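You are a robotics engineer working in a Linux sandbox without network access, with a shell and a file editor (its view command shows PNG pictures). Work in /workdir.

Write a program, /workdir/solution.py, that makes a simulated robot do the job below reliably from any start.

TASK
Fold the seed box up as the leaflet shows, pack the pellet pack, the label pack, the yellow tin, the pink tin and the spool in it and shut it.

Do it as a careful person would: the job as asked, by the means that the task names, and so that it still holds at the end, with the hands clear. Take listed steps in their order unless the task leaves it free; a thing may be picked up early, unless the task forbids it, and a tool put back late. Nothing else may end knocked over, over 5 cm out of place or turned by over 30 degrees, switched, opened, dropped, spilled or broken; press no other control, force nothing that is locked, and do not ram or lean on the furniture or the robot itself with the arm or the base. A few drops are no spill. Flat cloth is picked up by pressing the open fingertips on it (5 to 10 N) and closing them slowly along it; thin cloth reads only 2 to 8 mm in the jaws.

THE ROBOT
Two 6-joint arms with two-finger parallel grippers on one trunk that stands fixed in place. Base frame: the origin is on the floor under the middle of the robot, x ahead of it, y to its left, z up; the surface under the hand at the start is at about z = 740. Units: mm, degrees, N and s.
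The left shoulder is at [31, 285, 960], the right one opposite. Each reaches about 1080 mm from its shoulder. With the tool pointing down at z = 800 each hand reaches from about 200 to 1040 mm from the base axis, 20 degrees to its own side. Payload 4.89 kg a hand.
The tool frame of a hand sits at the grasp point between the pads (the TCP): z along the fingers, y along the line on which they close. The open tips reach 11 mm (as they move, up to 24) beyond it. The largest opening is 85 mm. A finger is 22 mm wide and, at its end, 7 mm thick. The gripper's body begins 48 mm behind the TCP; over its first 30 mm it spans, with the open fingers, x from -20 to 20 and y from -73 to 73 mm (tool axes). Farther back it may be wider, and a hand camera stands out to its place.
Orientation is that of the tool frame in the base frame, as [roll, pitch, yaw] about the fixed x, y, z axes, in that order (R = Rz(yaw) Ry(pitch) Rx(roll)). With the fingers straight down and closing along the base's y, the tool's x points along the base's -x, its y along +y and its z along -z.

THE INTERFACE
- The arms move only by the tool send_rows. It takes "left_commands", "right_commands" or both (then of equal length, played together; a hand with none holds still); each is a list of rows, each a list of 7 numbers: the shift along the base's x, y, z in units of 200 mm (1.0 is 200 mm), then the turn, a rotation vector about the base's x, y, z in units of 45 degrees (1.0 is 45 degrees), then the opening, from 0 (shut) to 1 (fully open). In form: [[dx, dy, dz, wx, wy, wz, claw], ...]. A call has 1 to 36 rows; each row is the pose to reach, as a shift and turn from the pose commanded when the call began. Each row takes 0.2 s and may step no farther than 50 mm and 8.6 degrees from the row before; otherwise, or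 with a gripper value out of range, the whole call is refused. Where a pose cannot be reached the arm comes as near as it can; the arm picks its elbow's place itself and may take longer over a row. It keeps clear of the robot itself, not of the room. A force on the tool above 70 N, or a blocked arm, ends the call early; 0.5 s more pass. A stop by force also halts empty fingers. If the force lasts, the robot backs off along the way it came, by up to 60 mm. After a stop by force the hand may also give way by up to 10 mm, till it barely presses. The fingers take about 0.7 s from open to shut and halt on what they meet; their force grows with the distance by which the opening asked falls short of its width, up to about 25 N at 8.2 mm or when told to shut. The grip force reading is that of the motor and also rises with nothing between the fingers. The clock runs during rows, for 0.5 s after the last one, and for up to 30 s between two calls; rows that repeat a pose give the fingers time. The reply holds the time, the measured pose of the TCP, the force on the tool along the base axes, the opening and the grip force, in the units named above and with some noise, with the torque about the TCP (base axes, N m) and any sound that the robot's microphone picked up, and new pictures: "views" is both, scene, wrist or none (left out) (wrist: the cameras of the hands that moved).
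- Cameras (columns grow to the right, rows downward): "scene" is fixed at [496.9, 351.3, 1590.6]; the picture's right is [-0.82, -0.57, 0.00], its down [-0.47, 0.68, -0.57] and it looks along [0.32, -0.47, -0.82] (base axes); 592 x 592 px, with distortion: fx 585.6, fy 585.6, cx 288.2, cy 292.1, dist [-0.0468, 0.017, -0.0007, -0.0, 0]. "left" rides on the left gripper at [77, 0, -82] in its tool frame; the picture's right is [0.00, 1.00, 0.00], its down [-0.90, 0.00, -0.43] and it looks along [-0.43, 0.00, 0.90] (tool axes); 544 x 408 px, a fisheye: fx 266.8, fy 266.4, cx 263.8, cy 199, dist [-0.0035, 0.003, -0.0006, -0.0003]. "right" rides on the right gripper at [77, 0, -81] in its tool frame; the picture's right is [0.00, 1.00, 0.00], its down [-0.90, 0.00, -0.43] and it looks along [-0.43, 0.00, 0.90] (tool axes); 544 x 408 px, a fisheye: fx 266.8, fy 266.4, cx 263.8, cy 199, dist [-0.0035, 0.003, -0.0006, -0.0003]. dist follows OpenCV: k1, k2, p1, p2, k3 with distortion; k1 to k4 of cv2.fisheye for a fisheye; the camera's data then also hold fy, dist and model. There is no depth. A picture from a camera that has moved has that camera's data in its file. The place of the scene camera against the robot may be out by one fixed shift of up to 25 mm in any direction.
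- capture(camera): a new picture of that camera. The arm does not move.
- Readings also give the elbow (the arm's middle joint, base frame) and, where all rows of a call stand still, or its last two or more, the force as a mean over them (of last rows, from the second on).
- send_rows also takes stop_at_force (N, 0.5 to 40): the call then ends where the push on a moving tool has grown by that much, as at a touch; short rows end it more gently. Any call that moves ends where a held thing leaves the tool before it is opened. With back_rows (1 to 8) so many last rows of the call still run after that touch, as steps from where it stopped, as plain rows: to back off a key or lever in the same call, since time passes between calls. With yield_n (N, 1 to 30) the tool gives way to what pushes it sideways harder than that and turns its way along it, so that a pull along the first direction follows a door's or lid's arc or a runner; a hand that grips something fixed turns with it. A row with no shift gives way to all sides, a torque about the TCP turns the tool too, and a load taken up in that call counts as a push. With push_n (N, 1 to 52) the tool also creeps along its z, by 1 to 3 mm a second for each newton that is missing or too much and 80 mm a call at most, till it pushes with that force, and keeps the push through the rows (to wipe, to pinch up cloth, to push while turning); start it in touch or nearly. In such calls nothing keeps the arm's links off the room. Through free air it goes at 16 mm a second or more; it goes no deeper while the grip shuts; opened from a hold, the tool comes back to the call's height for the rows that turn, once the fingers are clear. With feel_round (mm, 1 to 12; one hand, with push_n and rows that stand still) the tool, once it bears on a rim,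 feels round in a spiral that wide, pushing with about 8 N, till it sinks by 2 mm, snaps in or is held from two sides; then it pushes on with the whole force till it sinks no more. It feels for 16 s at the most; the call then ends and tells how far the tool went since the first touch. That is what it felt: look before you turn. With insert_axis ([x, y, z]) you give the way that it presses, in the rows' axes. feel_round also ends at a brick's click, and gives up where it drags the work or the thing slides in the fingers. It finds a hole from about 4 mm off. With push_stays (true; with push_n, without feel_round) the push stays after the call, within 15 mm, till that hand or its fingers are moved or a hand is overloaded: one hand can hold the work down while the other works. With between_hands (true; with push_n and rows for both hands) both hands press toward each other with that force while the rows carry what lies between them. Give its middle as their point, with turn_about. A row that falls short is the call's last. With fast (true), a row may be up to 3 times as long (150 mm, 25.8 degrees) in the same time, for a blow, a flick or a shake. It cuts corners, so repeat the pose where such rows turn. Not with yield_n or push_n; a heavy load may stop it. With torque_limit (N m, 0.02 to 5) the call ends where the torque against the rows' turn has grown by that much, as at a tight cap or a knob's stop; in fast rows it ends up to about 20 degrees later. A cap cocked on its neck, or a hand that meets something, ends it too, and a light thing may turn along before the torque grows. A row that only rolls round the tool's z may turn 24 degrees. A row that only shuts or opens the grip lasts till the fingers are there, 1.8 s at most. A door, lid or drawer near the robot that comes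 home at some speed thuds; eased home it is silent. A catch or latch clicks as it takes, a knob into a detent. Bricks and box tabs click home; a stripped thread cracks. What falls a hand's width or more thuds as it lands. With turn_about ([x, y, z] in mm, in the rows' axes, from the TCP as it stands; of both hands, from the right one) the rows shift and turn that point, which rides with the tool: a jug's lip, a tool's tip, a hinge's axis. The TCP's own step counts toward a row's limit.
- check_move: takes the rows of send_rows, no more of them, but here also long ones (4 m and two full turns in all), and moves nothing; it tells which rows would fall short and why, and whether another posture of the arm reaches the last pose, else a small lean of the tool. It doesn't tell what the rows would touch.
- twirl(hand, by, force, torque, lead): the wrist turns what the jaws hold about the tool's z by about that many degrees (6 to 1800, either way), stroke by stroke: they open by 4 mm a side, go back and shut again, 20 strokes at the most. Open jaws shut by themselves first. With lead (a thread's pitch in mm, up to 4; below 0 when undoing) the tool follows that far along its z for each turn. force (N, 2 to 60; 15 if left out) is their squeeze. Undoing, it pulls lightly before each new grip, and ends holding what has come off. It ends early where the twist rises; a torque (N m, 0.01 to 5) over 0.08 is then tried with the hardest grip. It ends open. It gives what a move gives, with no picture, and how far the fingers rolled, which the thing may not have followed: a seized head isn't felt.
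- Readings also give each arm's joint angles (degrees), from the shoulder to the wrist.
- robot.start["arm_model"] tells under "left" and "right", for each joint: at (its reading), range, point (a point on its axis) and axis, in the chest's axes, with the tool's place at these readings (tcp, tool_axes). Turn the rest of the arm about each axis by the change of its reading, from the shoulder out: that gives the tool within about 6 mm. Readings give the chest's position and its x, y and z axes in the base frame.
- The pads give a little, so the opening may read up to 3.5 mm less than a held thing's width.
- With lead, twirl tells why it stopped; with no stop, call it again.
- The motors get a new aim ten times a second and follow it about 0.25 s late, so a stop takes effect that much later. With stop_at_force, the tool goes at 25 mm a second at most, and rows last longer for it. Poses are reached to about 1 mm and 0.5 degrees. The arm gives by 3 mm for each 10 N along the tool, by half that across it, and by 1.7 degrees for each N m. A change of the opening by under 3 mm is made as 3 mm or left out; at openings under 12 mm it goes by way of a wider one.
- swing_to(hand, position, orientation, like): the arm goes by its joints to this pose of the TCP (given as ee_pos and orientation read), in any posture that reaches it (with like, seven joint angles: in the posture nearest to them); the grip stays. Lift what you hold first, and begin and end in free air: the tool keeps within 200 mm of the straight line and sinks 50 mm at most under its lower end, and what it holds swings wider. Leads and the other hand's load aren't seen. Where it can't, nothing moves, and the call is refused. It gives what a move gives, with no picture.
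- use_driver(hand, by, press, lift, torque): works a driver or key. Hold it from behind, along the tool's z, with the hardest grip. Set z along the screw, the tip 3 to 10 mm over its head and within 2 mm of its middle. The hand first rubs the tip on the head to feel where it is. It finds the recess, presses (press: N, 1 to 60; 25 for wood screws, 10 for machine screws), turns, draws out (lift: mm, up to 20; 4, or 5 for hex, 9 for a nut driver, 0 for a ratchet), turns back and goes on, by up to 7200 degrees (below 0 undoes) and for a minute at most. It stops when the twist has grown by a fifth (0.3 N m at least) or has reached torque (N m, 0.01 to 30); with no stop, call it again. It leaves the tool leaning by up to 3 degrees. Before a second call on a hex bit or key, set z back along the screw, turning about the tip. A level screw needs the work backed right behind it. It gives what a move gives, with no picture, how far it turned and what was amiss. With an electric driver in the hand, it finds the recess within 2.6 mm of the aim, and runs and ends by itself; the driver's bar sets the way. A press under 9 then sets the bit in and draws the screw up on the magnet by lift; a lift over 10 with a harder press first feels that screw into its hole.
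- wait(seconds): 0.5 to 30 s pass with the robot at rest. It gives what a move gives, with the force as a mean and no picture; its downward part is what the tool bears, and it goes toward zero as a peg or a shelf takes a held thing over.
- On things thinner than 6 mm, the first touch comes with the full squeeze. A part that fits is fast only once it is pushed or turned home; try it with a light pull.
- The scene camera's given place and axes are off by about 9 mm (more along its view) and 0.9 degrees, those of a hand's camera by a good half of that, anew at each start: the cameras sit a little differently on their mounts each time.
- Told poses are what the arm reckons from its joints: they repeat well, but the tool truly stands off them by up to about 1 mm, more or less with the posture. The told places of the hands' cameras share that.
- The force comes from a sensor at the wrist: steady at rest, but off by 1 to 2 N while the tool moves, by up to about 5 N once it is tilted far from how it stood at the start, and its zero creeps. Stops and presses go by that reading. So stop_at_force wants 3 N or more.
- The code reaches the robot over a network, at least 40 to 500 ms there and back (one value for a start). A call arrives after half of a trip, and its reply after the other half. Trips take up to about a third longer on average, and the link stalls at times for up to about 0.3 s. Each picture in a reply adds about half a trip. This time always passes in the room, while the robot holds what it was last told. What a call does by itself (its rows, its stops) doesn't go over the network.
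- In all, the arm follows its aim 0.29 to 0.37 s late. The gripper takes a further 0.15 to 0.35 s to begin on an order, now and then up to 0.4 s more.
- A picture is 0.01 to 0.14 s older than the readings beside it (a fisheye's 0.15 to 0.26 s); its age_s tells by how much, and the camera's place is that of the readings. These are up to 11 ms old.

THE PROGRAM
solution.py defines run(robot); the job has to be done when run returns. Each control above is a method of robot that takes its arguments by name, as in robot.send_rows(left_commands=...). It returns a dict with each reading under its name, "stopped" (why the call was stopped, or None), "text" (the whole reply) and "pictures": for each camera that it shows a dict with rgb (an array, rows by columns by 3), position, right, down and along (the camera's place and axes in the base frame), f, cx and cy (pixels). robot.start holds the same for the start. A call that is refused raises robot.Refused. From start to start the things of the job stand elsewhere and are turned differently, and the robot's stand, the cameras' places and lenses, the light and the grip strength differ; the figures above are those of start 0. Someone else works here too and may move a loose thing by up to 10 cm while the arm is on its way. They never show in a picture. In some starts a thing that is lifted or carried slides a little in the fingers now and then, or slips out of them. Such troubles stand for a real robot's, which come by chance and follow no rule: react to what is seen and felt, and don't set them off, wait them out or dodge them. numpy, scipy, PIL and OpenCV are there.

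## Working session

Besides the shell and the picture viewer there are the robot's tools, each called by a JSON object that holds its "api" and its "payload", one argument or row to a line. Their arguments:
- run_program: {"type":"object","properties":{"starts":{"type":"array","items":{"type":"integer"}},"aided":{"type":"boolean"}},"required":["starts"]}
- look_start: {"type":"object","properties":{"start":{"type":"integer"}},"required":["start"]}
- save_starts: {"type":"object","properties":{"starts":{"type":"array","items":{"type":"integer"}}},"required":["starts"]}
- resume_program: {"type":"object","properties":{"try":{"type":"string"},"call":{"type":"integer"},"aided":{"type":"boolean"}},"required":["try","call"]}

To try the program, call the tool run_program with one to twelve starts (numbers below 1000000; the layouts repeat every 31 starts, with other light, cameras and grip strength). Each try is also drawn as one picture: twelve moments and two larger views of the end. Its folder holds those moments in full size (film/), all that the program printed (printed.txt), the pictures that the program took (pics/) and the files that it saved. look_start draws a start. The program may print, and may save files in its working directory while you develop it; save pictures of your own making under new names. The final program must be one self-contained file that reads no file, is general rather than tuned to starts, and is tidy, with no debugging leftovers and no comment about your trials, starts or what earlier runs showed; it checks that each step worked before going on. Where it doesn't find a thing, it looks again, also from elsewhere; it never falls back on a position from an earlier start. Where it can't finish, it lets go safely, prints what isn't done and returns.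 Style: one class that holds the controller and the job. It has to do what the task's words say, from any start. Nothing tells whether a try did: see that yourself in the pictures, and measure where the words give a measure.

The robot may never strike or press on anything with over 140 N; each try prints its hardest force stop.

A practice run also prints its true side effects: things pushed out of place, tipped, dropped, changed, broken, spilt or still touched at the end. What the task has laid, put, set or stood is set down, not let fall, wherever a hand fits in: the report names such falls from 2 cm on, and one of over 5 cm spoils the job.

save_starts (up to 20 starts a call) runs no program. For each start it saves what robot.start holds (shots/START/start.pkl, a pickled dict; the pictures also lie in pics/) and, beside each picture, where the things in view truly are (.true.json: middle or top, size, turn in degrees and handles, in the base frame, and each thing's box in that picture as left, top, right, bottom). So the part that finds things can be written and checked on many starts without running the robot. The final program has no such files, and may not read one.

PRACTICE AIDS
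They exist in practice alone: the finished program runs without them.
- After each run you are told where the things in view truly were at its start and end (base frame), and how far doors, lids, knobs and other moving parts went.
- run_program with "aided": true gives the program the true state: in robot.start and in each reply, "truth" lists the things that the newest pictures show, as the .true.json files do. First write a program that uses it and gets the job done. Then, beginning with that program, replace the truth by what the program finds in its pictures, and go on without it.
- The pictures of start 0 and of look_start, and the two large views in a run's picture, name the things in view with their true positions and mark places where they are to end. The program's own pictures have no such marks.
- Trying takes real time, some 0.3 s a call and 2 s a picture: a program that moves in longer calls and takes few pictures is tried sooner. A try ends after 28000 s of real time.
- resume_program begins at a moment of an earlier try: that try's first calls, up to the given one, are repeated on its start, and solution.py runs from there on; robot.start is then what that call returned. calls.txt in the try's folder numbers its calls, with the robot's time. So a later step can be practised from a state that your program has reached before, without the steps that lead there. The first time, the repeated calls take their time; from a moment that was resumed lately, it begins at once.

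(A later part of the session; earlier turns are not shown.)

```bash
cd /workdir/w && ls -la && cat core.py
```

```text
total 132
drwxr-xr-x 4 agent agent  4096 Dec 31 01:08 .
drwxr-xr-x 8 agent agent  4096 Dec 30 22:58 ..
-rw-r--r-- 1 agent agent  7804 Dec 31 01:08 core.py
-rw-r--r-- 1 agent agent  6496 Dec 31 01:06 core_old.py
-rw-r--r-- 1 agent agent  4630 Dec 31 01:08 dbg.py
-rw-r--r-- 1 agent agent  3087 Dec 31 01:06 dbg_old.py
-rw-r--r-- 1 agent agent  6994 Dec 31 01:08 dry.py
-rw-r--r-- 1 agent agent 23362 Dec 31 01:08 job.py
-rw-r--r-- 1 agent agent 10763 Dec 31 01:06 job_old.py
drwxr-xr-x 2 agent agent  4096 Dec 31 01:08 log
-rwxr-xr-x 1 agent agent   194 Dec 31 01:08 mk.sh
-rw-r--r-- 1 agent agent    10 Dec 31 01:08 run_id.py
-rw-r--r-- 1 agent agent 15445 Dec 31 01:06 see.py
drwxrwxrwx 2 agent agent 20480 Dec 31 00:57 st
-rw-r--r-- 1 agent agent    39 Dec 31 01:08 t.py
import re
import numpy as np
from collections import namedtuple
from scipy.spatial.transform import Rotation

Pose = namedtuple('Pose', 'p R g')      # TCP, tool axes, opening in mm
HANDS = ('left', 'right')
ARM_FOOT = {'left': np.array([60., 420., 0.]), 'right': np.array([60., -420., 0.])}
X, Y, Z = np.eye(3)
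CARD = 3.0
WRIST, REACH = 266, 865                 # fingertips to wrist; the wrist's greatest distance from the arm's foot
JUT = 72                                # from the table's edge to the middle of the tray while it is folded
OVERSHOOT = 1.12                        # the blank lags behind the fingertips that drag it
DRAG_POINTS = [np.array([k * x, y, 0.]) for x, y in ((0, -168), (60, -168), (0, -112), (60, -112), (127, -50), (127, 50), (70, 0),
                                                    (60, 112), (118, 235), (60, 220), (0, 220), (60, 270), (0, 270)) for k in (-1, 1)]
TILT, GRIP_HEIGHT = 20, 9               # the lean of the hand and the height of its tips as it picks a thing up
Panel = namedtuple('Panel', 'name out hinge length lift_at fold_at rest')
NEAR_SIDE = Panel('side', X, 101.5, 51.2, 45, 45, 85)
FAR_SIDE = Panel('side', -X, 101.5, 51.2, -25, 25, 85)
NEAR_WING = Panel('wing', X, 97, 43, 275, 275, 95)
FAR_WING = Panel('wing', -X, 97, 43, 202, 275, 95)
FLAP = Panel('flap', Y, 301, 42, -10, -10, 83)


class Failed(Exception):
    pass


class Slipped(Exception):
    pass


def sin(a): return np.sin(np.radians(a))
def cos(a): return np.cos(np.radians(a))
def azimuth(v): return np.degrees(np.arctan2(v[1], v[0]))
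def wrap(a): return (a + 180) % 360 - 180
def unit(v): return np.asarray(v, float) / np.linalg.norm(v)
def turn(v): return Rotation.from_rotvec(np.asarray(v, float), degrees=True).as_matrix()
def turn_of(R): return Rotation.from_matrix(R).as_rotvec(degrees=True)


def frame(z, x):
    z = unit(z)
    x = unit(np.asarray(x, float) - z * (z @ x))
    return np.c_[x, np.cross(z, x), z]


def overreach(g):
    return np.interp(g, [0, 20, 30, 40, 50, 60, 70, 78, 85], [24.1, 24, 23.4, 22.4, 21, 19, 16.3, 13.6, 10.9])


def tip_of(q): return q.p + q.R[:, 2] * overreach(q.g)
def shifted(q, d): return q._replace(p=q.p + np.asarray(d, float))


class Core:
    def __init__(self, robot):
        self.robot, self.reply = robot, robot.start
        self.aim = {h: self.measured(h) for h in HANDS}
        self.zero = {h: np.zeros(3) for h in HANDS}
        self.origin, self.axes = np.array([700, -230, 740.]), turn(180 * Z)
        self.headroom, self.carrying, self.clicks = 130, False, 0

    def measured(self, h):
        r = self.reply
        R = Rotation.from_euler('xyz', r[h + '_orientation'], degrees=True).as_matrix()
        return Pose(np.array(r[h + '_ee_pos'], float), R, float(np.clip(r[h + '_gripper_width'], 0, 85)))

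    def raw_force(self, h):
        return np.array(self.reply.get(h + '_mean force') or self.reply[h + '_ft_force'], float)

    def tare(self, h): self.zero[h] = self.raw_force(h)
    def force(self, h): return self.axes.T @ (self.raw_force(h) - self.zero[h])
    def world(self, p): return self.origin + self.axes @ np.asarray(p, float)
    def local(self, p): return self.axes.T @ (np.asarray(p, float) - self.origin)
    def tip(self, h): return self.local(tip_of(self.measured(h)))

    def pose(self, tip, z=-Z, x=X, g=0):
        R = self.axes @ frame(z, x)
        return Pose(self.world(tip) - R[:, 2] * overreach(g), R, g)

    def rows_between(self, h, a, b, step, swing):
        def split(q):
            axis = np.cross(-Z, q.R[:, 2])
            n = np.linalg.norm(axis)
            lean = axis / (n + 1e-9) * np.degrees(np.arctan2(n, -q.R[2, 2]))
            home = 180 + azimuth(q.p - ARM_FOOT[h])
            return np.r_[lean, home + wrap(azimuth(turn(-lean) @ q.R[:, 0]) - home)]
        w = turn_of(b.R @ a.R.T)
        if np.linalg.norm(w) < 60:
            angle, at = np.linalg.norm(w), lambda t: turn(w * t) @ a.R
        else:
            u, v = split(a), split(b)
            angle = np.linalg.norm((v - u)[:3]) + abs((v - u)[3])
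            def at(t):
                m = u + (v - u) * t
                return turn(m[:3]) @ frame(-Z, [cos(m[3]), sin(m[3]), 0])
        n = int(np.ceil(max(np.linalg.norm(b.p - a.p) / step, angle / swing, 1)))
        return [Pose(a.p + (b.p - a.p) * t, at(t), b.g) for t in np.arange(1, n + 1) / n]

    def move(self, step=42, swing=8, rest=0, views=None, left=(), right=(), **options):
        rows = {}
        for h, ways in (('left', left), ('right', right)):
            if len(ways):
                ends = [self.aim[h], *ways]
                rows[h] = [q for a, b in zip(ends, ways) for q in self.rows_between(h, a, b, step, swing)]
        n = max(map(len, rows.values())) + rest
        for r in rows.values():
            r += [r[-1]] * (n - len(r))
        done = 0
        while done < n:
            args, end = dict(options), min(done + 36, n)
            for h, r in rows.items():
                a = self.aim[h]
                args[h + '_commands'] = [np.r_[(q.p - a.p) / 200, turn_of(q.R @ a.R.T) / 45, q.g / 85].tolist()
                                         for q in r[done:end]]
            if views and end == n:
                args['views'] = views
            self.reply = self.robot.send_rows(**args)
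            self.sent(rows)
            self.clicks += self.reply['text'].count('click')
            stop = self.reply['stopped'] or ('out of reach' if 'short by' in self.reply['text'] else '')
            idle = {h: [self.aim[h]] for h in HANDS if h not in rows}
            for h, r in rows.items():
                self.aim[h] = r[end - 1]
            if stop:
                self.aim = {h: self.measured(h)._replace(g=self.aim[h].g) for h in HANDS}
            if 'left the tool' in stop:
                self.note('stop')
                if self.carrying:
                    raise Slipped
                ways = {h: r[done + int(re.search(r'row (\d+)', stop)[1]) - 1:] for h, r in rows.items()}
                return self.move(step=step, swing=swing, views=views, **ways, **idle, **options)
            if stop:
                if 'stop_at_force' in options and stop != 'out of reach':
                    return True
                raise Failed('the arm was stopped: ' + stop)
            done = end
        return False

    def sent(self, rows): pass

    def go(self, h, *ways, **options): return self.move(**{h: ways}, **options)

    def nudge(self, h, d, **options):
        return self.go(h, shifted(self.aim[h], self.axes @ np.asarray(d, float)), **options)

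    def press(self, h, want, tolerance=2.5, mask=(1, 1, 1)):
        for _ in range(5):
            miss = (np.asarray(want) - self.force(h)) * mask
            if np.linalg.norm(miss) < tolerance:
                return
            self.nudge(h, -miss * [.38, .38, .48], step=4, rest=2)

    def rise(self, h, height=None):
        now = self.measured(h)._replace(g=self.aim[h].g)
        self.go(h, shifted(now, 2 * Z), shifted(now, max(2, (height or self.headroom) - self.tip(h)[2]) * Z))

    def route(self, h, q, height=None):
        """Way points to above the pose q that keep to the hand's own side of the box."""
        ends = [shifted(e, Z * max(0, (height or self.headroom) - self.local(tip_of(e))[2])) for e in (self.aim[h], q)]
        a, b = (self.local(tip_of(e)) for e in ends)
        if abs(a[0] - b[0]) < 60:
            return ends
        lane = max(a[1], b[1], 150) if h == 'right' else min(a[1], b[1], -170)
        return [ends[0], *(shifted(e, self.axes @ Y * (lane - p[1])) for e, p in zip(ends, (a, b))), ends[1]]

    def park(self, h):
        self.rise(h)
        q = self.pose([40, -290 if h == 'left' else 320, self.headroom + 30], x=self.axes.T @ self.aim[h].R[:, 0] + .1 * X)
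        self.go(h, q)
```

```bash
cd /workdir/w && cat see.py
```

```text
import cv2
from scipy.ndimage import map_coordinates

TABLE = 740.
CELL = 4
GRID = np.stack(np.meshgrid(np.arange(480, 1160, CELL), np.arange(-820, 660, CELL), 0, indexing='ij'), -1)[:, :, 0]
Sight = namedtuple('Sight', 'hand picture masks outlines')
Thing = namedtuple('Thing', 'colour length width height slot')
THINGS = {'pellet pack': Thing('green', 75, 40, 24, (-46, -36)),
          'label pack': Thing('white', 85, 30, 20, (41, -36)),
          'yellow tin': Thing('yellow', 50, 50, 22, (-59, 30)),
          'pink tin': Thing('pink', 50, 50, 22, (0, 30)),
          'spool': Thing('brown', 44, 44, 26, (56, 30))}

# The half of the blank at x > 0: each panel's parent, the way that it lies from its crease, the crease, the corners.
HALF_BLANK = {
    'base': (None, None, 0, [(101.5, -86.6), (101.5, 86.6)]),
    'side': ('base', X, 101.5, [(101.5, -83.2), (152.7, -83.2), (152.7, 83.2), (101.5, 83.2)]),
    'front ear': ('side', -Y, 83.2, [(104, -83.2), (150.5, -83.2), (150.5, -122), (141, -141.5), (104, -141.5)]),
    'back ear': ('side', Y, 83.2, [(104, 83.2), (150.5, 83.2), (150.5, 122), (141, 141.5), (104, 141.5)]),
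    'front': ('base', -Y, 86.6, [(101.5, -86.6), (101.5, -137.7)]),
    'rim': ('front', -Y, 137.7, [(98.5, -137.7), (98.5, -144.4)]),
    'liner': ('rim', -Y, 144.4, [(98.5, -144.4), (96.5, -193)]),
    'tab': ('liner', X, 0, [(37, -190), (37, -196), (73, -196), (73, -190)]),
    'back': ('base', Y, 86.6, [(101.5, 86.6), (101.5, 137.6)]),
    'lid': ('back', Y, 137.6, [(97, 137.6), (97, 301)]),
    'wing': ('lid', X, 97, [(97, 143), (108, 147), (120, 157.5), (131, 172), (140, 190), (140, 279), (97, 293)]),
    'flap': ('lid', Y, 301, [(92, 301), (81, 343)])}


def slab(corners, low, high):
    return np.array([(x, y, z) for x, y in corners for z in (low, high)])


def box_solids(folds):
    """The corners of the box's panels at these fold angles; a pair of angles is (near, far)."""
    halves = []
    for half, mirror in enumerate(([1, 1, 1], [-1, 1, 1])):
        frames, solids = {None: (np.eye(3), np.zeros(3))}, {}
        for name, (parent, out, crease, corners) in HALF_BLANK.items():
            R, p = frames[parent]
            angle = np.broadcast_to(folds.get(name, 0), 2)[half]
            if angle:
                bend, pivot = turn(np.cross(out, Z) * angle), out * crease + Z * CARD / 2
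                R, p = R @ bend, p + R @ (pivot - bend @ pivot)
            frames[name] = R, p
            solids[name] = (slab(corners, 0, CARD) @ R.T + p) * mirror
        halves.append(solids)
    near, far = halves
    return [s for n in near for s in ([np.vstack([near[n], far[n]])] if len(near[n]) == 4 else [near[n], far[n]])]


def placed(solids, place):
    R = turn(Z * place[2])
    return [s @ R.T + [place[0], place[1], TABLE] for s in solids]


def outside(solids, eye, rays):
    """By what angle (radians) each ray passes outside of the convex solids; below 0 it hits one."""
    nearest = np.full(len(rays), np.inf)
    for solid in solids:
        d = solid - eye
        hull = d[cv2.convexHull(np.float32(d[:, :2] / -d[:, 2:]), returnPoints=False)[:, 0]]
        normals = np.cross(hull, np.roll(hull, -1, 0))
        normals /= np.linalg.norm(normals, axis=1, keepdims=True) + 1e-9
        nearest = np.minimum(nearest, (rays @ normals.T).max(1))
    return nearest


def lens(picture, angle):
    return angle * np.polyval([*picture['dist'][::-1], 1], angle ** 2)


def pixel_rays(picture, pixels):
    flat = (pixels - [picture['cx'], picture['cy']]) / [picture['f'], picture['fy']]
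    radius = np.linalg.norm(flat, axis=1, keepdims=True) + 1e-9
    angle = radius.copy()
    for _ in range(5):
        angle += radius - lens(picture, angle)
    return np.c_[flat / radius * np.sin(angle), np.cos(angle)]


def ray_pixels(picture, rays):
    radius = np.linalg.norm(rays[..., :2], axis=-1, keepdims=True) + 1e-9
    flat = rays[..., :2] / radius * lens(picture, np.arctan2(radius, rays[..., 2:]))
    return flat * [picture['f'], picture['fy']] + [picture['cx'], picture['cy']]


def tints(picture):
    """Warmth, greenness and lightness of each pixel, as logarithms."""
    r, g, b = np.moveaxis(np.log(cv2.GaussianBlur(np.float32(picture['rgb']), (0, 0), .8) + 8), 2, 0)
    return np.dstack([r - b, g - (r + b) / 2, (r + g + b) / 3])


def table_tint(picture):
    lit = tints(picture).reshape(-1, 3)
    lit = lit[lit[:, 2] > np.log(70)]
    return np.median(lit[lit[:, 0] < np.percentile(lit[:, 0], 5) + .12], 0)


def colour_masks(tint):
    warm, green, light = np.moveaxis(tint, -1, 0)
    grey = (warm > .17) & (warm < .52) & (abs(green) < .06)
    return {'table': (warm < .17) & (abs(green) < .08) & (light > -1),
            'floor': grey & (light > -1.1) & (light < -.1),
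            'white': grey & (light > -.45),
            'brown': (warm > .55) & (green > -.06) & (green < .14) & (light > -1.15),
            'green': (green > .17) & (warm < .6) & (light > -1.2),
            'yellow': (warm > .95) & (green > .17),
            'pink': (green < -.13) & (light > -1)}


def outline(picture, tint, ground):
    """The rays, to a fraction of a pixel, along which the ground borders on something, and that thing's colour."""
    ground = cv2.GaussianBlur(np.float32(ground), (0, 0), 1.2)
    contours = cv2.findContours(np.uint8(ground > .5), cv2.RETR_LIST, cv2.CHAIN_APPROX_NONE)[0]
    points = np.vstack([np.zeros((0, 2), int), *(c[:, 0] for c in contours)])
    normals = -np.dstack(np.gradient(ground)[::-1])[points[:, 1], points[:, 0]]
    normals /= np.linalg.norm(normals, axis=1, keepdims=True) + 1e-9
    steps = np.arange(-2, 4.6, .5)
    across = (points[:, None] + normals[:, None] * steps[:, None]).T[::-1]
    rgb = np.float32(picture['rgb'])
    profile = map_coordinates(rgb[..., 0] - rgb[..., 2], across, order=1, mode='nearest')
    low, high = profile[:2].mean(0), profile[-3:].mean(0)
    share = np.clip((profile - low) / np.maximum(high - low, 1), 0, 1)
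    points = points + normals * (steps[-1] + .25 - .5 * share.sum(0))[:, None]
    beyond = [map_coordinates(t, across[:, -3], order=1, mode='nearest') for t in np.moveaxis(tint, 2, 0)]
    return pixel_rays(picture, points), colour_masks(np.stack(beyond, -1))


def viewpoint(sight, fix):
    """The camera's place and axes, with the correction of its mount."""
    axes = np.array([sight.picture[k] for k in ('right', 'down', 'along')], float).T
    return sight.picture['position'] + axes @ fix[:3], axes @ turn(fix[3:])


def on_plane(eye, rays, z):
    return eye + rays * (z - eye[2]) / np.minimum(rays[:, 2:], -1e-3)


def gap(solids, points):
    """How far, seen from above, the points lie outside of the solids."""
    eye = np.array([800, 0, 1e5])
    return outside(solids, eye, (np.c_[points[:, :2], np.full(len(points), TABLE)] - eye) / eye[2]) * eye[2]


def thing_solids(thing, place):
    if thing.length == thing.width:
        corners = [(thing.width / 2 * cos(a), thing.width / 2 * sin(a)) for a in range(0, 360, 15)]
    else:
        corners = [(k * thing.length / 2, j * thing.width / 2) for k in (-1, 1) for j in (-1, 1)]
    return placed([slab(corners, 0, thing.height)], place)


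def ring(inner, outer):
    """A kernel on the map's grid that averages between two radii."""
    steps = np.arange(-int(outer / CELL), int(outer / CELL) + 1) * CELL
    radius = np.hypot(steps[:, None], steps)
    kernel = np.float32((radius >= inner) & (radius <= outer))
    return kernel / kernel.sum()


def blur(image, kernel):
    return cv2.filter2D(image, -1, kernel, borderType=cv2.BORDER_CONSTANT)


def adjust(residuals, guess, spread, gates):
    """Robust least squares about a guess; residuals (pixels) beyond the shrinking gate do not count."""
    guess, prior = np.array(guess, float), np.diag(1 / np.asarray(spread, float))
    x = guess.copy()
    for gate in gates:
        r = residuals(x)
        weight = np.clip(1 - (r / gate) ** 2, 0, None) / gate
        slopes = np.stack([residuals(x + e) - r for e in np.eye(len(x)) * .05], 1) / .05
        x -= np.linalg.lstsq(np.vstack([slopes * weight[:, None], prior]), np.r_[r * weight, prior @ (x - guess)])[0]
    return x, residuals(x)


class See(Core):
    def __init__(self, robot):
        super().__init__(robot)
        self.table_tint, self.mount = {}, {h: np.zeros(6) for h in HANDS}
        self.edge, self.places = None, {}
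        self.folds = {name: np.zeros(2) for name in HALF_BLANK}

    def look(self, h):
        picture = self.robot.capture(camera=h)['pictures'][h]
        return self.read(h, picture)

    def read(self, h, picture):
        tint = tints(picture) - self.table_tint.setdefault(h, table_tint(picture))
        masks = colour_masks(tint)
        rays, beyond = outline(picture, tint, masks['table'])
        sight = Sight(h, picture, masks, {colour: rays[is_it] for colour, is_it in beyond.items()})
        sight.outlines['card'] = sight.outlines['brown']
        if self.edge:
            rays, beyond = outline(picture, tint, masks['floor'])
            eye, axes = viewpoint(sight, self.mount[h])
            off_table = on_plane(eye, rays @ axes.T, TABLE)[:, 0] < self.edge - 4
            sight.outlines['card'] = np.vstack([sight.outlines['brown'], rays[beyond['brown'] & off_table]])
        return sight

    def map_of(self, sight, colour, height):
        """Where the sight shows this colour, on a level grid at that height over the table."""
        eye, axes = viewpoint(sight, self.mount[sight.hand])
        pixels = ray_pixels(sight.picture, (GRID + Z * (TABLE + height) - eye) @ axes)
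        return cv2.remap(np.float32(sight.masks[colour]), np.float32(pixels), None, cv2.INTER_LINEAR)

    def misfit(self, sight, rays, solids, mount=None):
        """How many pixels each ray passes outside of the solids."""
        eye, axes = viewpoint(sight, self.mount[sight.hand] if mount is None else mount)
        return outside(solids, eye, rays @ axes.T) * sight.picture['f']

    def rays_near(self, sight, colour, solids, within):
        rays = sight.outlines[colour]
        return rays[abs(self.misfit(sight, rays, solids)) < within]

    def find_blank(self, sights):
        card = sum(self.map_of(s, 'brown', CARD) - self.map_of(s, 'table', CARD) for s in sights)
        best = []
        for yaw in range(0, 360, 4):
            shape = np.zeros((181, 181), np.float32)
            for solid in placed(box_solids({}), (0, 0, yaw)):
                cv2.fillConvexPoly(shape, cv2.convexHull(np.int32(np.round(solid[:, 1::-1] / CELL + 90))), 1)
            score = blur(np.clip(card, -1, 1), shape / shape.sum())
            best.append((score.max(), *GRID.reshape(-1, 3)[score.argmax(), :2], yaw))
        score, *place = max(best)
        return np.array(place, float) if score > .5 else None

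    def calibrate(self, sights, place):
        """Fit the flat blank and the mounts of both cameras to the outlines in all sights."""
        flat = box_solids({})
        rays = [self.rays_near(s, 'brown', placed(flat, place), 25) for s in sights]

        def residuals(x):
            solids, mount = placed(flat, x[:3]), dict(zip(HANDS, x[3:].reshape(2, 6)))
            return np.concatenate([self.misfit(s, r, solids, mount[s.hand]) for s, r in zip(sights, rays)])
        x, r = adjust(residuals, np.r_[place, np.zeros(12)], [20, 20, 5] + 2 * ([4] * 3 + [.5] * 3), [25, 16, 10, 6, 4, 3, 2, 1.5, 1.5])
        self.mount = dict(zip(HANDS, x[3:].reshape(2, 6)))
        self.set_box(x[:3])
        self.note('calibrated', r)
        return np.mean(abs(r) < 1) > .6

    def find_edge(self, sights):
        found = []
        for sight in sights:
            eye, axes = viewpoint(sight, self.mount[sight.hand])
            points = on_plane(eye, np.vstack([sight.outlines['floor'], sight.outlines['white']]) @ axes.T, TABLE)
            found += [x for x, y, _ in points if 450 < x < eye[0] and abs(y - eye[1]) < 350]
        found = np.array(found)
        self.edge = np.median(found[abs(found - np.median(found)) < 6])

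    def find_thing(self, name, sights):
        """Update the thing's place if one of the sights shows it on the table."""
        thing, fits = THINGS[name], []
        reach = np.hypot(thing.length, thing.width * (thing.length > thing.width)) / 2
        around = ring(reach + 12, reach + 24)
        for sight in sights:
            colour, table = (self.map_of(sight, c, thing.height * .7) for c in (thing.colour, 'table'))
            score = blur(colour, ring(0, reach * .8)) * blur(table - 2 * colour, around)
            if score.max() < .08:
                continue
            spot = GRID.reshape(-1, 3)[score.argmax(), :2]
            rays = self.rays_near(sight, thing.colour, thing_solids(thing, (*spot, 0)), 45)
            eye = viewpoint(sight, self.mount[sight.hand])[0]
            girth = (thing.length + thing.width) * 2 * sight.picture['f'] / np.linalg.norm(eye - [*spot, TABLE])
            for yaw in range(0, 180, 180 if thing.length == thing.width else 30):
                x, r = adjust(lambda x: self.misfit(sight, rays, thing_solids(thing, x)), (*spot, yaw), (20, 20, 60), [20, 14, 10, 7, 5, 3, 3])
                fits.append((np.sum(abs(r) < 1.5) / girth, *x))
        support, *place = max(fits, default=[0])
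        self.note('thing', name, support, place)
        if support > .3:
            self.places[name] = np.array(place)
        return support > .3

    def set_box(self, place):
        self.origin, self.axes = np.array([place[0], place[1], TABLE]), turn(Z * place[2])

    def box_place(self):
        return np.r_[self.origin[:2], azimuth(self.axes[:, 0])]

    def fit_box(self, sight, reach=14):
        """Update the box's place and its raised panels; False where the outline does not agree with them."""
        free = [(n, halves) for n, (_, out, _, _) in HALF_BLANK.items() if n in ('side', 'front', 'back', 'lid', 'wing', 'flap')
                for halves in ([[0], [1]] if out[0] else [[0, 1]]) if self.folds[n][halves].any()]

        def folds_of(x):
            folds = {n: a.copy() for n, a in self.folds.items()}
            for (n, halves), angle in zip(free, x[3:]):
                folds[n][halves] = angle
            return folds
        solids_of = lambda x: placed(box_solids(folds_of(x)), x[:3])
        guess = np.r_[self.box_place(), [self.folds[n][halves[0]] for n, halves in free]]
        rays = self.rays_near(sight, 'card', solids_of(guess), reach + 20)
        x, r = adjust(lambda x: self.misfit(sight, rays, solids_of(x)), guess, [reach, reach, reach / 3] + [5] * len(free),
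                      np.geomspace(reach, 1.5, 9))
        good, stray = np.sum(abs(r) < 1.2), np.sum(r > 3)
        self.note('fit', good, stray, x, free)
        if good < 200 or stray > good / 4:
            return False
        self.set_box(x[:3])
        self.folds = folds_of(x)
        return True

    def fold_angle(self, sight, name, halves):
        """The angle of a panel that best explains the outline."""
        def score(angle):
            folds = {**self.folds, name: np.where(halves, angle, self.folds[name])}
            r = self.misfit(sight, sight.outlines['card'], placed(box_solids(folds), self.box_place()))
            return np.sum(1 / (1 + (r / 2) ** 2))
        self.folds[name] = np.where(halves, max(np.arange(0., 121, 2), key=score), self.folds[name])
        self.fit_box(sight)
        return self.folds[name][np.argmax(halves)]
```

```bash
cd /workdir/w && cat job.py
```

```text
class Job(See):
    def note(self,*a): pass

    # Looking

    def look_from(self, h, tip, z=-Z, x=X):
        q = self.pose(tip, z, x)
        self.go(h, shifted(self.aim[h], Z * max(0, self.headroom - self.tip(h)[2])), q, rest=2)
        return self.look(h)

    def survey(self):
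        """Find the blank, the table's edge and the five things, and true up both hand cameras on the blank."""
        self.move(rest=2, left=[self.pose([-40, -430, 300])], right=[self.pose([-20, 20, 290])])
        sights = [self.look(h) for h in HANDS]
        sights += [self.look_from('right', [-70, y, 220], x=[.2, j, 0]) for y, j in ((60, 1), (-10, -1))]
        self.park('right')
        sights += [self.look_from('left', [-70, y, 220], [-.25, 0, -1], [.3, -1, 0]) for y in (-230, -430)]
        place = self.find_blank(sights)
        if place is None or not self.calibrate(sights, place):
            return False
        self.find_edge(sights)
        for name in THINGS:
            self.find_thing(name, sights)
        return True

    def locate_box(self, reach=14):
        self.park('left')
        for tip in ([-20, 60, self.headroom + 120], [-60, 0, self.headroom + 170]):
            sight = self.look_from('right', tip)
            if self.fit_box(sight, reach) or self.fit_box(sight, 40):
                return sight
        raise Failed('the box is not as it should be')

    # Bringing the blank to the table's edge

    def room_at(self, place):
        """The gap between the box, at this place, and the nearest thing."""
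        corners = np.vstack([thing_solids(THINGS[n], p)[0] for n, p in self.places.items()] or [[[0, 0, 0]]])
        return gap(placed(box_solids(self.folds), place), corners).min()

    def work_place(self, nearest):
        """The place, jutting over the table's edge, that is as far left as the things allow."""
        places = [np.array([self.edge + JUT, y, 180.]) for y in range(nearest, -321, -10)]
        return next((p for p in places if self.room_at(p) > 35), places[-1])

    def next_stroke(self, goal):
        now = self.box_place()
        spin = wrap(goal[2] - now[2])
        if abs(spin) > 50:
            pivot = np.array([self.edge + 95, min(goal[1] - 120, -330), 0])
            yaw = now[2] + np.clip(spin, -45, 45) * (np.linalg.norm((self.world(73 * Y) - pivot)[:2]) < 40)
            goal = np.r_[(pivot - turn(Z * yaw) @ Y * 73)[:2], yaw]
        way = np.r_[goal[:2] - now[:2], wrap(goal[2] - now[2])]
        room = lambda d: min(self.room_at(now + d * t) for t in np.linspace(.1, 1, 10))
        if room(way) < min(20, self.room_at(now)):
            way = max((np.array([x, -60, 0.]) for x in (-10, -30, -60)), key=room)
        return way

    def drag(self, way, force=12):
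        """Slide and turn the flat blank under one fingertip of each hand."""
        start, steps = self.box_place(), np.linspace(0, 1, 5)
        at = lambda point, t: placed([point], start + way * t)[0]
        ends = {}
        for h, sign, tilt in (('left', 1, 25), ('right', -1, 10)):
            distance = lambda p: np.linalg.norm((p - ARM_FOOT[h])[:2]) - WRIST * sin(tilt)
            usable = [p for p in DRAG_POINTS if all(at(p, t)[0] > self.edge + 15 and distance(at(p, t)) < REACH for t in steps)]
            if not usable:
                raise Failed('the blank is out of reach')
            point = max(usable, key=lambda p: sign * at(p, .5)[1])
            away = unit((at(point, .5) - ARM_FOOT[h]) * [1, 1, 0])
            ends[h] = point + Z * (CARD + 11 * sin(tilt)), frame(-Z * cos(tilt) + away * sin(tilt), -away)

        def poses(*stations):
            return {h: [Pose(at(p, t) + Z * up - R[:, 2] * overreach(0), R, 0) for t, up in stations] for h, (p, R) in ends.items()}
        self.go('right', *poses((0, 110))['right'])
        self.move(rest=2, **poses((0, 110), (0, 25), (0, 5)))
        for h in HANDS:
            self.tare(h)
        self.move(step=4, rest=2, **poses((0, -force / 2)))
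        n = int(max(np.linalg.norm(way[:2]), abs(way[2]) * 4) / 10) + 2
        self.move(rest=1, **poses(*((t, -force / 2) for t in np.arange(1, n + 1) / n)))
        self.note('drag')
        self.move(**poses((1, 4), (1, 120)))
        self.set_box(start + way / OVERSHOOT)

    def place_blank(self):
        for _ in range(14):
            goal = self.work_place(-230)
            miss = goal - self.box_place()
            if abs(miss[0]) < 3 and abs(wrap(miss[2])) < 1.5 and -12 < miss[1] < 35:
                return
            self.drag(self.next_stroke(goal) * OVERSHOOT)
            self.locate_box(25)
        raise Failed('the blank does not follow the fingers')

    # Folding

    def hold(self, h, x, y, force=25, side=(0, 0), lean=None, tilt=30, g=0):
        if lean is None:
            lean = [.4, -.9, 0] if h == 'left' else [.1, 1, 0]
        lean = unit(lean)
        R = frame(-Z * cos(tilt) - lean * sin(tilt), Y if h == 'left' else -Y)
        q = self.pose([x, y, CARD + abs(R[2, :2]) @ [11, 7]], R[:, 2], R[:, 0], g)
        self.go(h, *self.route(h, q), shifted(q, 20 * Z), shifted(q, 5 * Z), rest=2)
        self.tare(h)
        self.nudge(h, [0, 0, -5 - .35 * force], step=4, rest=2)
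        self.press(h, [*side, force])
        self.note('hold', h)

    def behind(self, panel, angle, radius):
        """The right fingertip against the outer face of a panel that stands at this angle."""
        out, along = panel.out, X + Y - abs(panel.out)
        tilt = np.interp(angle, [55, 95], [30, 0]) if out[0] > 0 else 15 * out[1]
        corner = (out * (panel.hinge + radius * cos(angle) + 1.5 * sin(angle)) + along * panel.fold_at
                  + Z * (1.5 + radius * sin(angle) - 1.5 * cos(angle)))
        tip = corner + 11 * (out * cos(tilt) - Z * sin(tilt))
        return self.pose(tip, -Z * cos(tilt) - out * sin(tilt) - .25 * Y * along[1], abs(out))

    def overfold(self, panel, first, top):
        at = lambda a: self.behind(panel, a, panel.length - 12)
        for a in (first, 65):
            self.go('right', *map(at, np.linspace(a, top, int((top - a) / 8) + 1)), rest=4, step=15)
            self.note('over', 'right')
            self.go('right', *map(at, np.linspace(top, 65, 8)))
        self.go('right', shifted(self.aim['right'], 15 * self.axes @ panel.out))

    def hook_panel(self, panel):
        under = self.behind(panel, -35, panel.length)
        outside_it = shifted(under, 25 * self.axes @ panel.out)
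        self.go('right', *self.route('right', outside_it), outside_it, under, rest=1)
        return -25

    def lift_panel(self, panel, force=16):
        h, out, along = 'right', panel.out, X + Y - abs(panel.out)
        at = lambda d, up: self.pose(out * (panel.hinge + panel.length + 11 + d) + along * panel.lift_at + Z * up, -Z, abs(out))
        self.press('left', 34 * Z - 8 * out)
        self.go(h, *self.route(h, at(7, 5)), at(7, 20), at(7, 5), rest=2)
        self.tare(h)
        self.go(h, at(7, -1.5), at(-4, -1.5), step=3, rest=2)
        self.note('edge', h)
        self.press(h, force * out + 2 * Z, 2)
        squeeze = self.axes.T @ (self.aim[h].p - self.measured(h).p)
        start = shifted(self.aim[h], -squeeze[2] * Z)
        r = panel.length + squeeze @ out
        arc = lambda a: shifted(start, self.axes @ (-out * (r - r * cos(a) + sin(a)) + Z * (r * sin(a) + cos(a))))
        self.go(h, *map(arc, (0, 4, 9, 15, 22, 30, 38, 46, 54, 62)), rest=2)
        self.note('arc')
        first = self.behind(panel, 8, panel.length + 8)
        self.go(h, at(-16, panel.length - 4), at(8, panel.length - 6), shifted(first, 25 * Z), first, step=20)
        return 18

    def fold_panel(self, panel):
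        """Fold a side, a wing or the flap so far that it springs back to its upright rest."""
        halves = [panel.out[0] >= 0, panel.out[0] <= 0]
        angle, top = 0, 153 + 1.6 * (panel.rest - 85)
        for _ in range(3):
            if angle < 20:
                first = self.hook_panel(panel) if panel.out[0] > 0 else self.lift_panel(panel)
            else:
                first = min(angle - 10, 55)
                q = self.behind(panel, first - 10, panel.length + 8)
                self.go('right', *self.route('right', q), q)
            self.overfold(panel, first, top)
            q = self.pose([-20, 150 if panel.name == 'side' else 340, 170], x=[.3, 1, 0])
            self.go('right', *self.route('right', q), q, rest=2)
            angle = self.fold_angle(self.look('right'), panel.name, halves)
            self.note('angle', panel.name, angle)
            if angle > panel.rest - 5:
                return
            if angle > 60:
                top = min(top + 1.3 * (panel.rest - angle), 173)
        raise Failed(f'a {panel.name} of the box does not stay up')

    def fold_sides(self):
        self.park('right')
        self.hold('left', 10, -25, side=(-2, 0))
        self.fold_panel(NEAR_SIDE)
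        self.fold_panel(FAR_SIDE)

    def ear_pose(self, h, k, j, a):
        along, out = np.array([-k * sin(a), j * cos(a), 0]), np.array([k * cos(a), j * sin(a), 0])
        x = Y if h == 'right' and j < 0 else X
        half = 11 * abs(out @ x) + 7 * np.sqrt(1 - (out @ x) ** 2)
        return self.pose([k * 103, j * 83.2, 13] + 44 * along + (half + 1.5) * out, [-.2 * out[0], -.1 if h == 'right' else .1, -1], x)

    def fold_ear(self, h, k, j, top=150, first=-35):
        at = lambda a: self.ear_pose(h, k, j, a)
        self.go(h, *self.route(h, at(first)), at(first))
        self.go(h, *map(at, np.linspace(first, top, int((top - first) / 8))), rest=4, step=15)
        self.go(h, *map(at, np.linspace(top, 55, 8)), shifted(at(55), 110 * Z))
        self.folds['back ear' if j > 0 else 'front ear'][int(k < 0)] = 90

    def erect_side(self, h, k):
        at = lambda x: self.pose([k * x, -60, 36], [0, -.1 if h == 'right' else .1, -1], Y if h == 'right' else X)
        half = 7 if h == 'right' else 11
        self.go(h, *self.route(h, at(135), 90), at(135))
        self.go(h, at(99 + half), step=8, rest=2)
        self.go(h, at(135), shifted(at(135), 90 * Z))

    def fold_ears(self):
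        self.rise('left', 25)
        self.hold('left', 40, -45)
        for k, j, top in ((1, 1, 170), (-1, 1, 170), (-1, -1, 162)):
            self.fold_ear('right', k, j, top)
        self.erect_side('right', -1)
        self.brace_tray()
        self.fold_ear('left', 1, -1, 165)
        self.erect_side('left', 1)

    def brace_tray(self):
        self.park('right')
        self.locate_box()
        self.hold('right', -10, 30, lean=Y, g=50)

    def front_pose(self, x, y, z, tilt, g=0, lean=0):
        """(y, z): tip of the inner pad"""
        R = turn([lean, 0, 0]) @ frame([-sin(tilt), 0, -cos(tilt)], X)
        return self.pose(np.array([x, y, z]) - (Y * cos(lean) + Z * sin(lean)) * g / 2, R[:, 2], R[:, 0], g)

    def hook_front(self, hinge=-86.6, radius=38, top=85):
        h = 'left'

        def at(a):
            z = 1.5 + radius * sin(a) - 8 * cos(a)
            return self.front_pose(np.interp(z, [-12, 10], [93, 82]), hinge - radius * cos(a) - 9 * sin(a),
                                   z - 5 * cos(a), np.interp(a, [25, 90], [55, 25]))
        first = -np.degrees(7 / radius)
        out = 35 * self.axes @ X
        self.go(h, shifted(at(first), out + 140 * Z), shifted(at(first), out), rest=1)
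        self.go(h, at(first), step=8, rest=1)
        self.go(h, *map(at, np.linspace(first, top, 20)), rest=5)
        self.go(h, *map(at, np.linspace(top, 25, 8)), shifted(at(25), out), shifted(at(25), out + 110 * Z))
        self.folds['front'][:] = 48

    def roll_front(self):
        h = 'left'
        at = lambda y, z, lean, g=52: self.front_pose(52, y, z, 10, g, lean)
        self.go(h, *self.route(h, at(-180, 62, 25)), at(-180, 62, 25))
        self.tare(h)
        self.go(h, at(-145, 78, 25), at(-115, 90, 25), at(-95, 92, 25), step=10)
        for w in [(-81, 91, 25), (-68, 84, 25), (-55, 73, 25), (-47, 63, 22), (-43, 52, 17), (-43, 42, 12), (-46, 31, 6), (-51, 22, 0),
                  (-58, 14, 0), (-64, 10, 0), (-65, 8, 0, 26)]:
            self.go(h, at(*w), step=5, rest=2); self.note(w, h)
            if np.linalg.norm(self.force(h)) > 22:
                raise Failed('the front wall jams')
        self.rise('right', 20)
        self.go(h, at(-81, 8, 0, 0), rest=5, step=2); self.note('shut', h)
        self.go(h, self.aim[h]._replace(g=30), rest=3)
        self.rise(h, 80)

    def click_front(self):
        h = 'left'
        q = self.pose([30, -82.5, 58], [-.2, .1, -1])
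        self.go(h, shifted(q, 25 * Z), shifted(q, 4 * Z), rest=3)
        self.tare(h)
        self.nudge(h, -17 * Z, step=3, rest=2)
        self.press(h, 26 * Z, mask=Z); self.note('rim', h)
        self.rise(h)

    def fold_front(self):
        self.rise('right')
        self.brace_tray()
        self.hook_front()
        self.rise('right')
        self.brace_tray()
        self.clicks = 0
        self.roll_front()
        self.click_front()
        self.rise('right')
        for name, angle in (('side', 89.5), ('front', 89.5), ('rim', 86), ('liner', 94)):
            self.folds[name][:] = angle
        self.locate_box()
        if self.clicks < 2:
            raise Failed('the tabs of the front wall have not clicked home')

    def slide_tray(self, goal):
        h = 'left'
        self.park('right')
        q = self.pose([40, -83.3, 22], [-.2, 0, -1], X, 35)
        self.go(h, *self.route(h, q, 90), q)
        self.go(h, q._replace(g=0), rest=4)
        self.set_box(goal)
        self.go(h, self.pose([40, -83.3, 20], [-.2, 0, -1]), step=10, swing=3, rest=2)
        self.go(h, self.aim[h]._replace(g=24), rest=3)
        self.locate_box()

    def fold_lid_edges(self):
        self.slide_tray(self.work_place(-140))
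        self.go('right', self.pose([0, 400, 200]))
        self.hold('left', -10, 200, lean=[.6, -.8, 0], tilt=35, side=(-2, 0))
        for panel in (NEAR_WING, FAR_WING, FLAP):
            self.fold_panel(panel)

    def behind_lid(self, x, angle, radius=145, up=1):
        """The right fingertip against the outer face of the lid, at the summed angle of back wall and lid."""
        wall = min(angle, 90) if up > 0 else np.interp(angle, [0, 45, 140], [0, 45, 90])
        along, out = np.array([0, cos(angle), sin(angle)]), np.array([0, sin(angle), -cos(angle)])
        hinge = np.array([x, 86.6 + 51 * cos(wall), 1.5 + 51 * sin(wall)])
        tilt = np.interp(angle, [50, 150], [50, 25])
        z, top = np.array([0, -sin(tilt), -cos(tilt)]), np.array([0, -cos(tilt), sin(tilt)])
        gap = 1.5 + 20 * max(0, np.tan(np.radians(90 - tilt - angle)) if angle < 60 else 0)
        if up > 0:
            return self.pose(hinge + radius * along + (gap + 2 + 7 * abs(out @ top)) * out, z - .25 * X, X)
        return self.pose(hinge + radius * along + (gap + 11 * abs(out @ top)) * out, z, -top)

    def raise_back(self):
        h = 'right'
        self.rise('left')
        self.hold('left', 0, -25)
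        at = lambda a: self.behind_lid(88, a)
        start = shifted(at(-3), 40 * self.axes @ Y)
        self.go(h, *self.route(h, start), shifted(start, 30 * Z), start, at(-3), step=30, rest=1)
        self.go(h, *map(at, np.linspace(0, 105, 26)), rest=8)
        self.go(h, *map(at, np.linspace(100, 25, 12)), shifted(at(25), 70 * self.axes @ Y), shifted(at(25), 90 * self.axes @ Y + 140 * Z))
        self.rise('left')
        self.folds['back'][:], self.folds['lid'][:] = 38, 1
        self.headroom = 220
        self.locate_box()

    # Packing

    def room_for(self, name, points):
        return min([gap(thing_solids(THINGS[n], p), points).min() for n, p in self.places.items() if n != name] + [15])

    def grasp(self, name):
        """The side from which the left hand leans over the thing, the room for its fingers and the reach it lacks."""
        thing, spot = THINGS[name], np.r_[self.places[name][:2], TABLE]
        home = azimuth(ARM_FOOT['left'] - spot)
        if thing.length == thing.width:
            bearings = home + np.array([0, 20, -20, 40, -40, 60, -60, 85, -85])
        else:
            bearings = [home + wrap(2 * (self.places[name][2] - home)) / 2]
        fingers = np.array([(x, j * (thing.width / 2 + 15), 0) for x in (-12, 0, 20) for j in (-1, 1)])
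        room, bearing = max(((self.room_for(name, spot + fingers @ turn(Z * b).T), b) for b in bearings), key=lambda c: min(c[0], 5))
        lean = turn(Z * bearing) @ X
        return lean, room, np.linalg.norm((spot + lean * WRIST * sin(TILT) - ARM_FOOT['left'])[:2]) - REACH

    def lane(self, name, length):
        """The free way, and its room, along which a thing can be drawn toward the left arm."""
        spot = np.r_[self.places[name][:2], TABLE]
        corners = thing_solids(THINGS[name], self.places[name])[0]
        ways = [turn(Z * a) @ unit((ARM_FOOT['left'] - spot) * [1, 1, 0]) * length / cos(a) for a in (0, 15, -15, 30, -30, 45, -45)]
        rooms = [self.room_for(name, np.vstack([corners + way * t for t in np.linspace(.2, 1, 8)])) for way in ways]
        return ways[np.argmax(rooms)], max(rooms)

    def easy(self, name):
        _, room, lack = self.grasp(name)
        return room >= 5 if lack < 0 else self.lane(name, lack + 30)[1] >= 15

    def draw_near(self, name, length):
        h, spot = 'left', np.r_[self.places[name][:2], TABLE + THINGS[name].height]
        away = unit((spot - ARM_FOOT[h]) * [1, 1, 0])
        R = frame(-Z * cos(45) + away * sin(45), np.cross(Z, away))
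        q = Pose(spot + 3 * away + 5 * Z - R[:, 2] * overreach(0), R, 0)
        self.go(h, shifted(q, 60 * Z - 40 * away), shifted(q, 20 * Z), shifted(q, 5 * Z), rest=2)
        self.go(h, shifted(q, -3 * Z), step=4, rest=1); self.note('on top', h)
        way = self.lane(name, length)[0]
        self.go(h, shifted(self.aim[h], way), step=12, rest=1)
        self.go(h, shifted(self.aim[h], 70 * Z))
        self.places[name][:2] += way[:2]

    def search(self, name):
        """Look for a thing from high above and from several sides."""
        for x, y, j in ((720, 150, 0), (780, 250, -1), (780, 50, -1), (680, -50, 0), (700, 420, -1)):
            sight = self.look_from('left', self.local([x, y, TABLE + 260]), [-.2, 0, -1], [.3 + (j == 0), j, 0])
            if self.find_thing(name, [sight]):
                return
        raise Failed(f'the {name} is not to be seen')

    def fetch(self, name):
        h, thing = 'left', THINGS[name]
        for _ in range(8):
            if name not in self.places:
                self.search(name)
            lean, _, lack = self.grasp(name)
            spot = np.r_[self.places[name][:2], TABLE]
            R = frame(-Z * cos(TILT) - lean * sin(TILT), lean)
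            at = lambda tip, g: Pose(tip - R[:, 2] * overreach(g), R, g)
            above = spot + 75 * Z + 10 * lean + unit((ARM_FOOT[h] - spot) * [1, 1, 0]) * max(0, lack)
            self.go(h, at(above, 85), rest=2)
            if not self.find_thing(name, [self.look(h)]):
                del self.places[name]
                continue
            if np.linalg.norm(self.places[name][:2] - spot[:2]) > 15:
                continue
            lean, _, lack = self.grasp(name)
            if lack > 0:
                self.draw_near(name, lack + 30)
                continue
            R = frame(-Z * cos(TILT) - lean * sin(TILT), lean)
            tip = np.r_[self.places[name][:2], TABLE + GRIP_HEIGHT] - 3 * lean
            self.go(h, at(tip + 30 * Z, thing.width + 16), rest=1)
            if not self.go(h, at(tip, thing.width + 16), step=5, stop_at_force=6):
                self.go(h, self.aim[h]._replace(g=thing.width - 6), rest=4)
                self.note('gripped', h)
                if abs(self.measured(h).g - thing.width + 1) < 3.5:
                    return
            self.go(h, self.aim[h]._replace(g=thing.width + 20), rest=3)
            self.rise(h, 80)
        raise Failed(f'the {name} cannot be picked up')

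    def stow(self, name):
        h, thing = 'left', THINGS[name]
        g = self.aim[h].g
        at = lambda x, y, up: self.pose([x - 3, y, GRIP_HEIGHT + up], [-sin(TILT), 0, -cos(TILT)], X, g)
        x, y = thing.slot
        lifted = shifted(self.aim[h], 36 * Z)
        clear = shifted(lifted, self.axes @ Y * min(0, -160 - self.tip(h)[1]))
        self.go(h, lifted, clear, at(x, -160, 36), at(x, -145, 64), at(x, y, 64))
        self.go(h, at(x, y, 55), rest=1)
        for shift in (0, 6, -6):
            self.go(h, at(x + shift, y, 55))
            self.go(h, at(x + shift, y, -3), step=5, stop_at_force=4)
            self.note('set down', h)
            if self.tip(h)[2] < GRIP_HEIGHT + CARD + 10:
                break
        self.carrying = False
        self.go(h, self.aim[h]._replace(g=thing.width + 9), rest=3)
        self.rise(h, 100)
        self.go(h, shifted(self.aim[h], self.axes @ Y * (-170 - y)))

    def pack(self):
        self.park('right')
        self.headroom, waiting = 110, list(THINGS)
        for _ in range(len(THINGS) + 6):
            for name in waiting:
                if name not in self.places:
                    self.search(name)
            nearest = min(waiting, key=lambda n: np.linalg.norm(self.places[n][:2] - ARM_FOOT['left'][:2]))
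            name = next(filter(self.easy, waiting), nearest)
            self.fetch(name)
            del self.places[name]
            try:
                self.carrying = True
                self.stow(name)
                waiting.remove(name)
            except Slipped:
                self.carrying = False
                self.rise('left')
            if not waiting:
                self.headroom = 220
                return
        raise Failed('things keep slipping out of the fingers')

    # Shutting

    def shut(self):
        self.locate_box()
        at = lambda a: self.behind_lid(10, a, 110, -1)
        start = shifted(at(35), 80 * self.axes @ Y)
        self.go('right', shifted(start, 60 * self.axes @ Y + 170 * Z), shifted(start, 40 * self.axes @ Y + 40 * Z), start, at(35))
        horn = self.pose([0, -87, 56.5], [0, .18, -1], -Y)
        self.go('left', shifted(horn, 60 * Z), shifted(horn, 20 * Z), shifted(horn, 5 * Z), rest=2)
        self.tare('left')
        self.nudge('left', -11 * Z, step=4, rest=2)
        self.press('left', [0, 0, 18])
        self.go('right', *map(at, np.linspace(35, 135, 26)), rest=2)
        self.tare('right')
        for first, last in ((135, 150), (150, 160), (160, 170)):
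            self.go('right', *map(at, np.linspace(first, last, 5)), rest=2); self.note(last)
            if np.linalg.norm(self.force('right')) > 12:
                raise Failed('the lid jams')
        self.nudge('left', [0, -5, 14])
        self.nudge('left', [40, -150, 70])
        self.go('right', at(183), step=4, rest=2)
        self.press('right', 7 * Z, mask=Z); self.note('lid down', 'right')
        for _ in range(3):
            self.robot.wait(seconds=30)
        self.nudge('right', 25 * Z, step=2, rest=2)
        self.headroom = 130
        for name, angle in (('back', 88), ('lid', 92), ('flap', 88)):
            self.folds[name][:] = angle
        self.locate_box()
        self.fit_box(self.look_from('right', [70, 20, 150], [-.3, 0, -1]))

    STEPS = ('survey', 'place_blank', 'fold_sides', 'fold_ears', 'fold_front', 'fold_lid_edges', 'raise_back', 'pack', 'shut')
```

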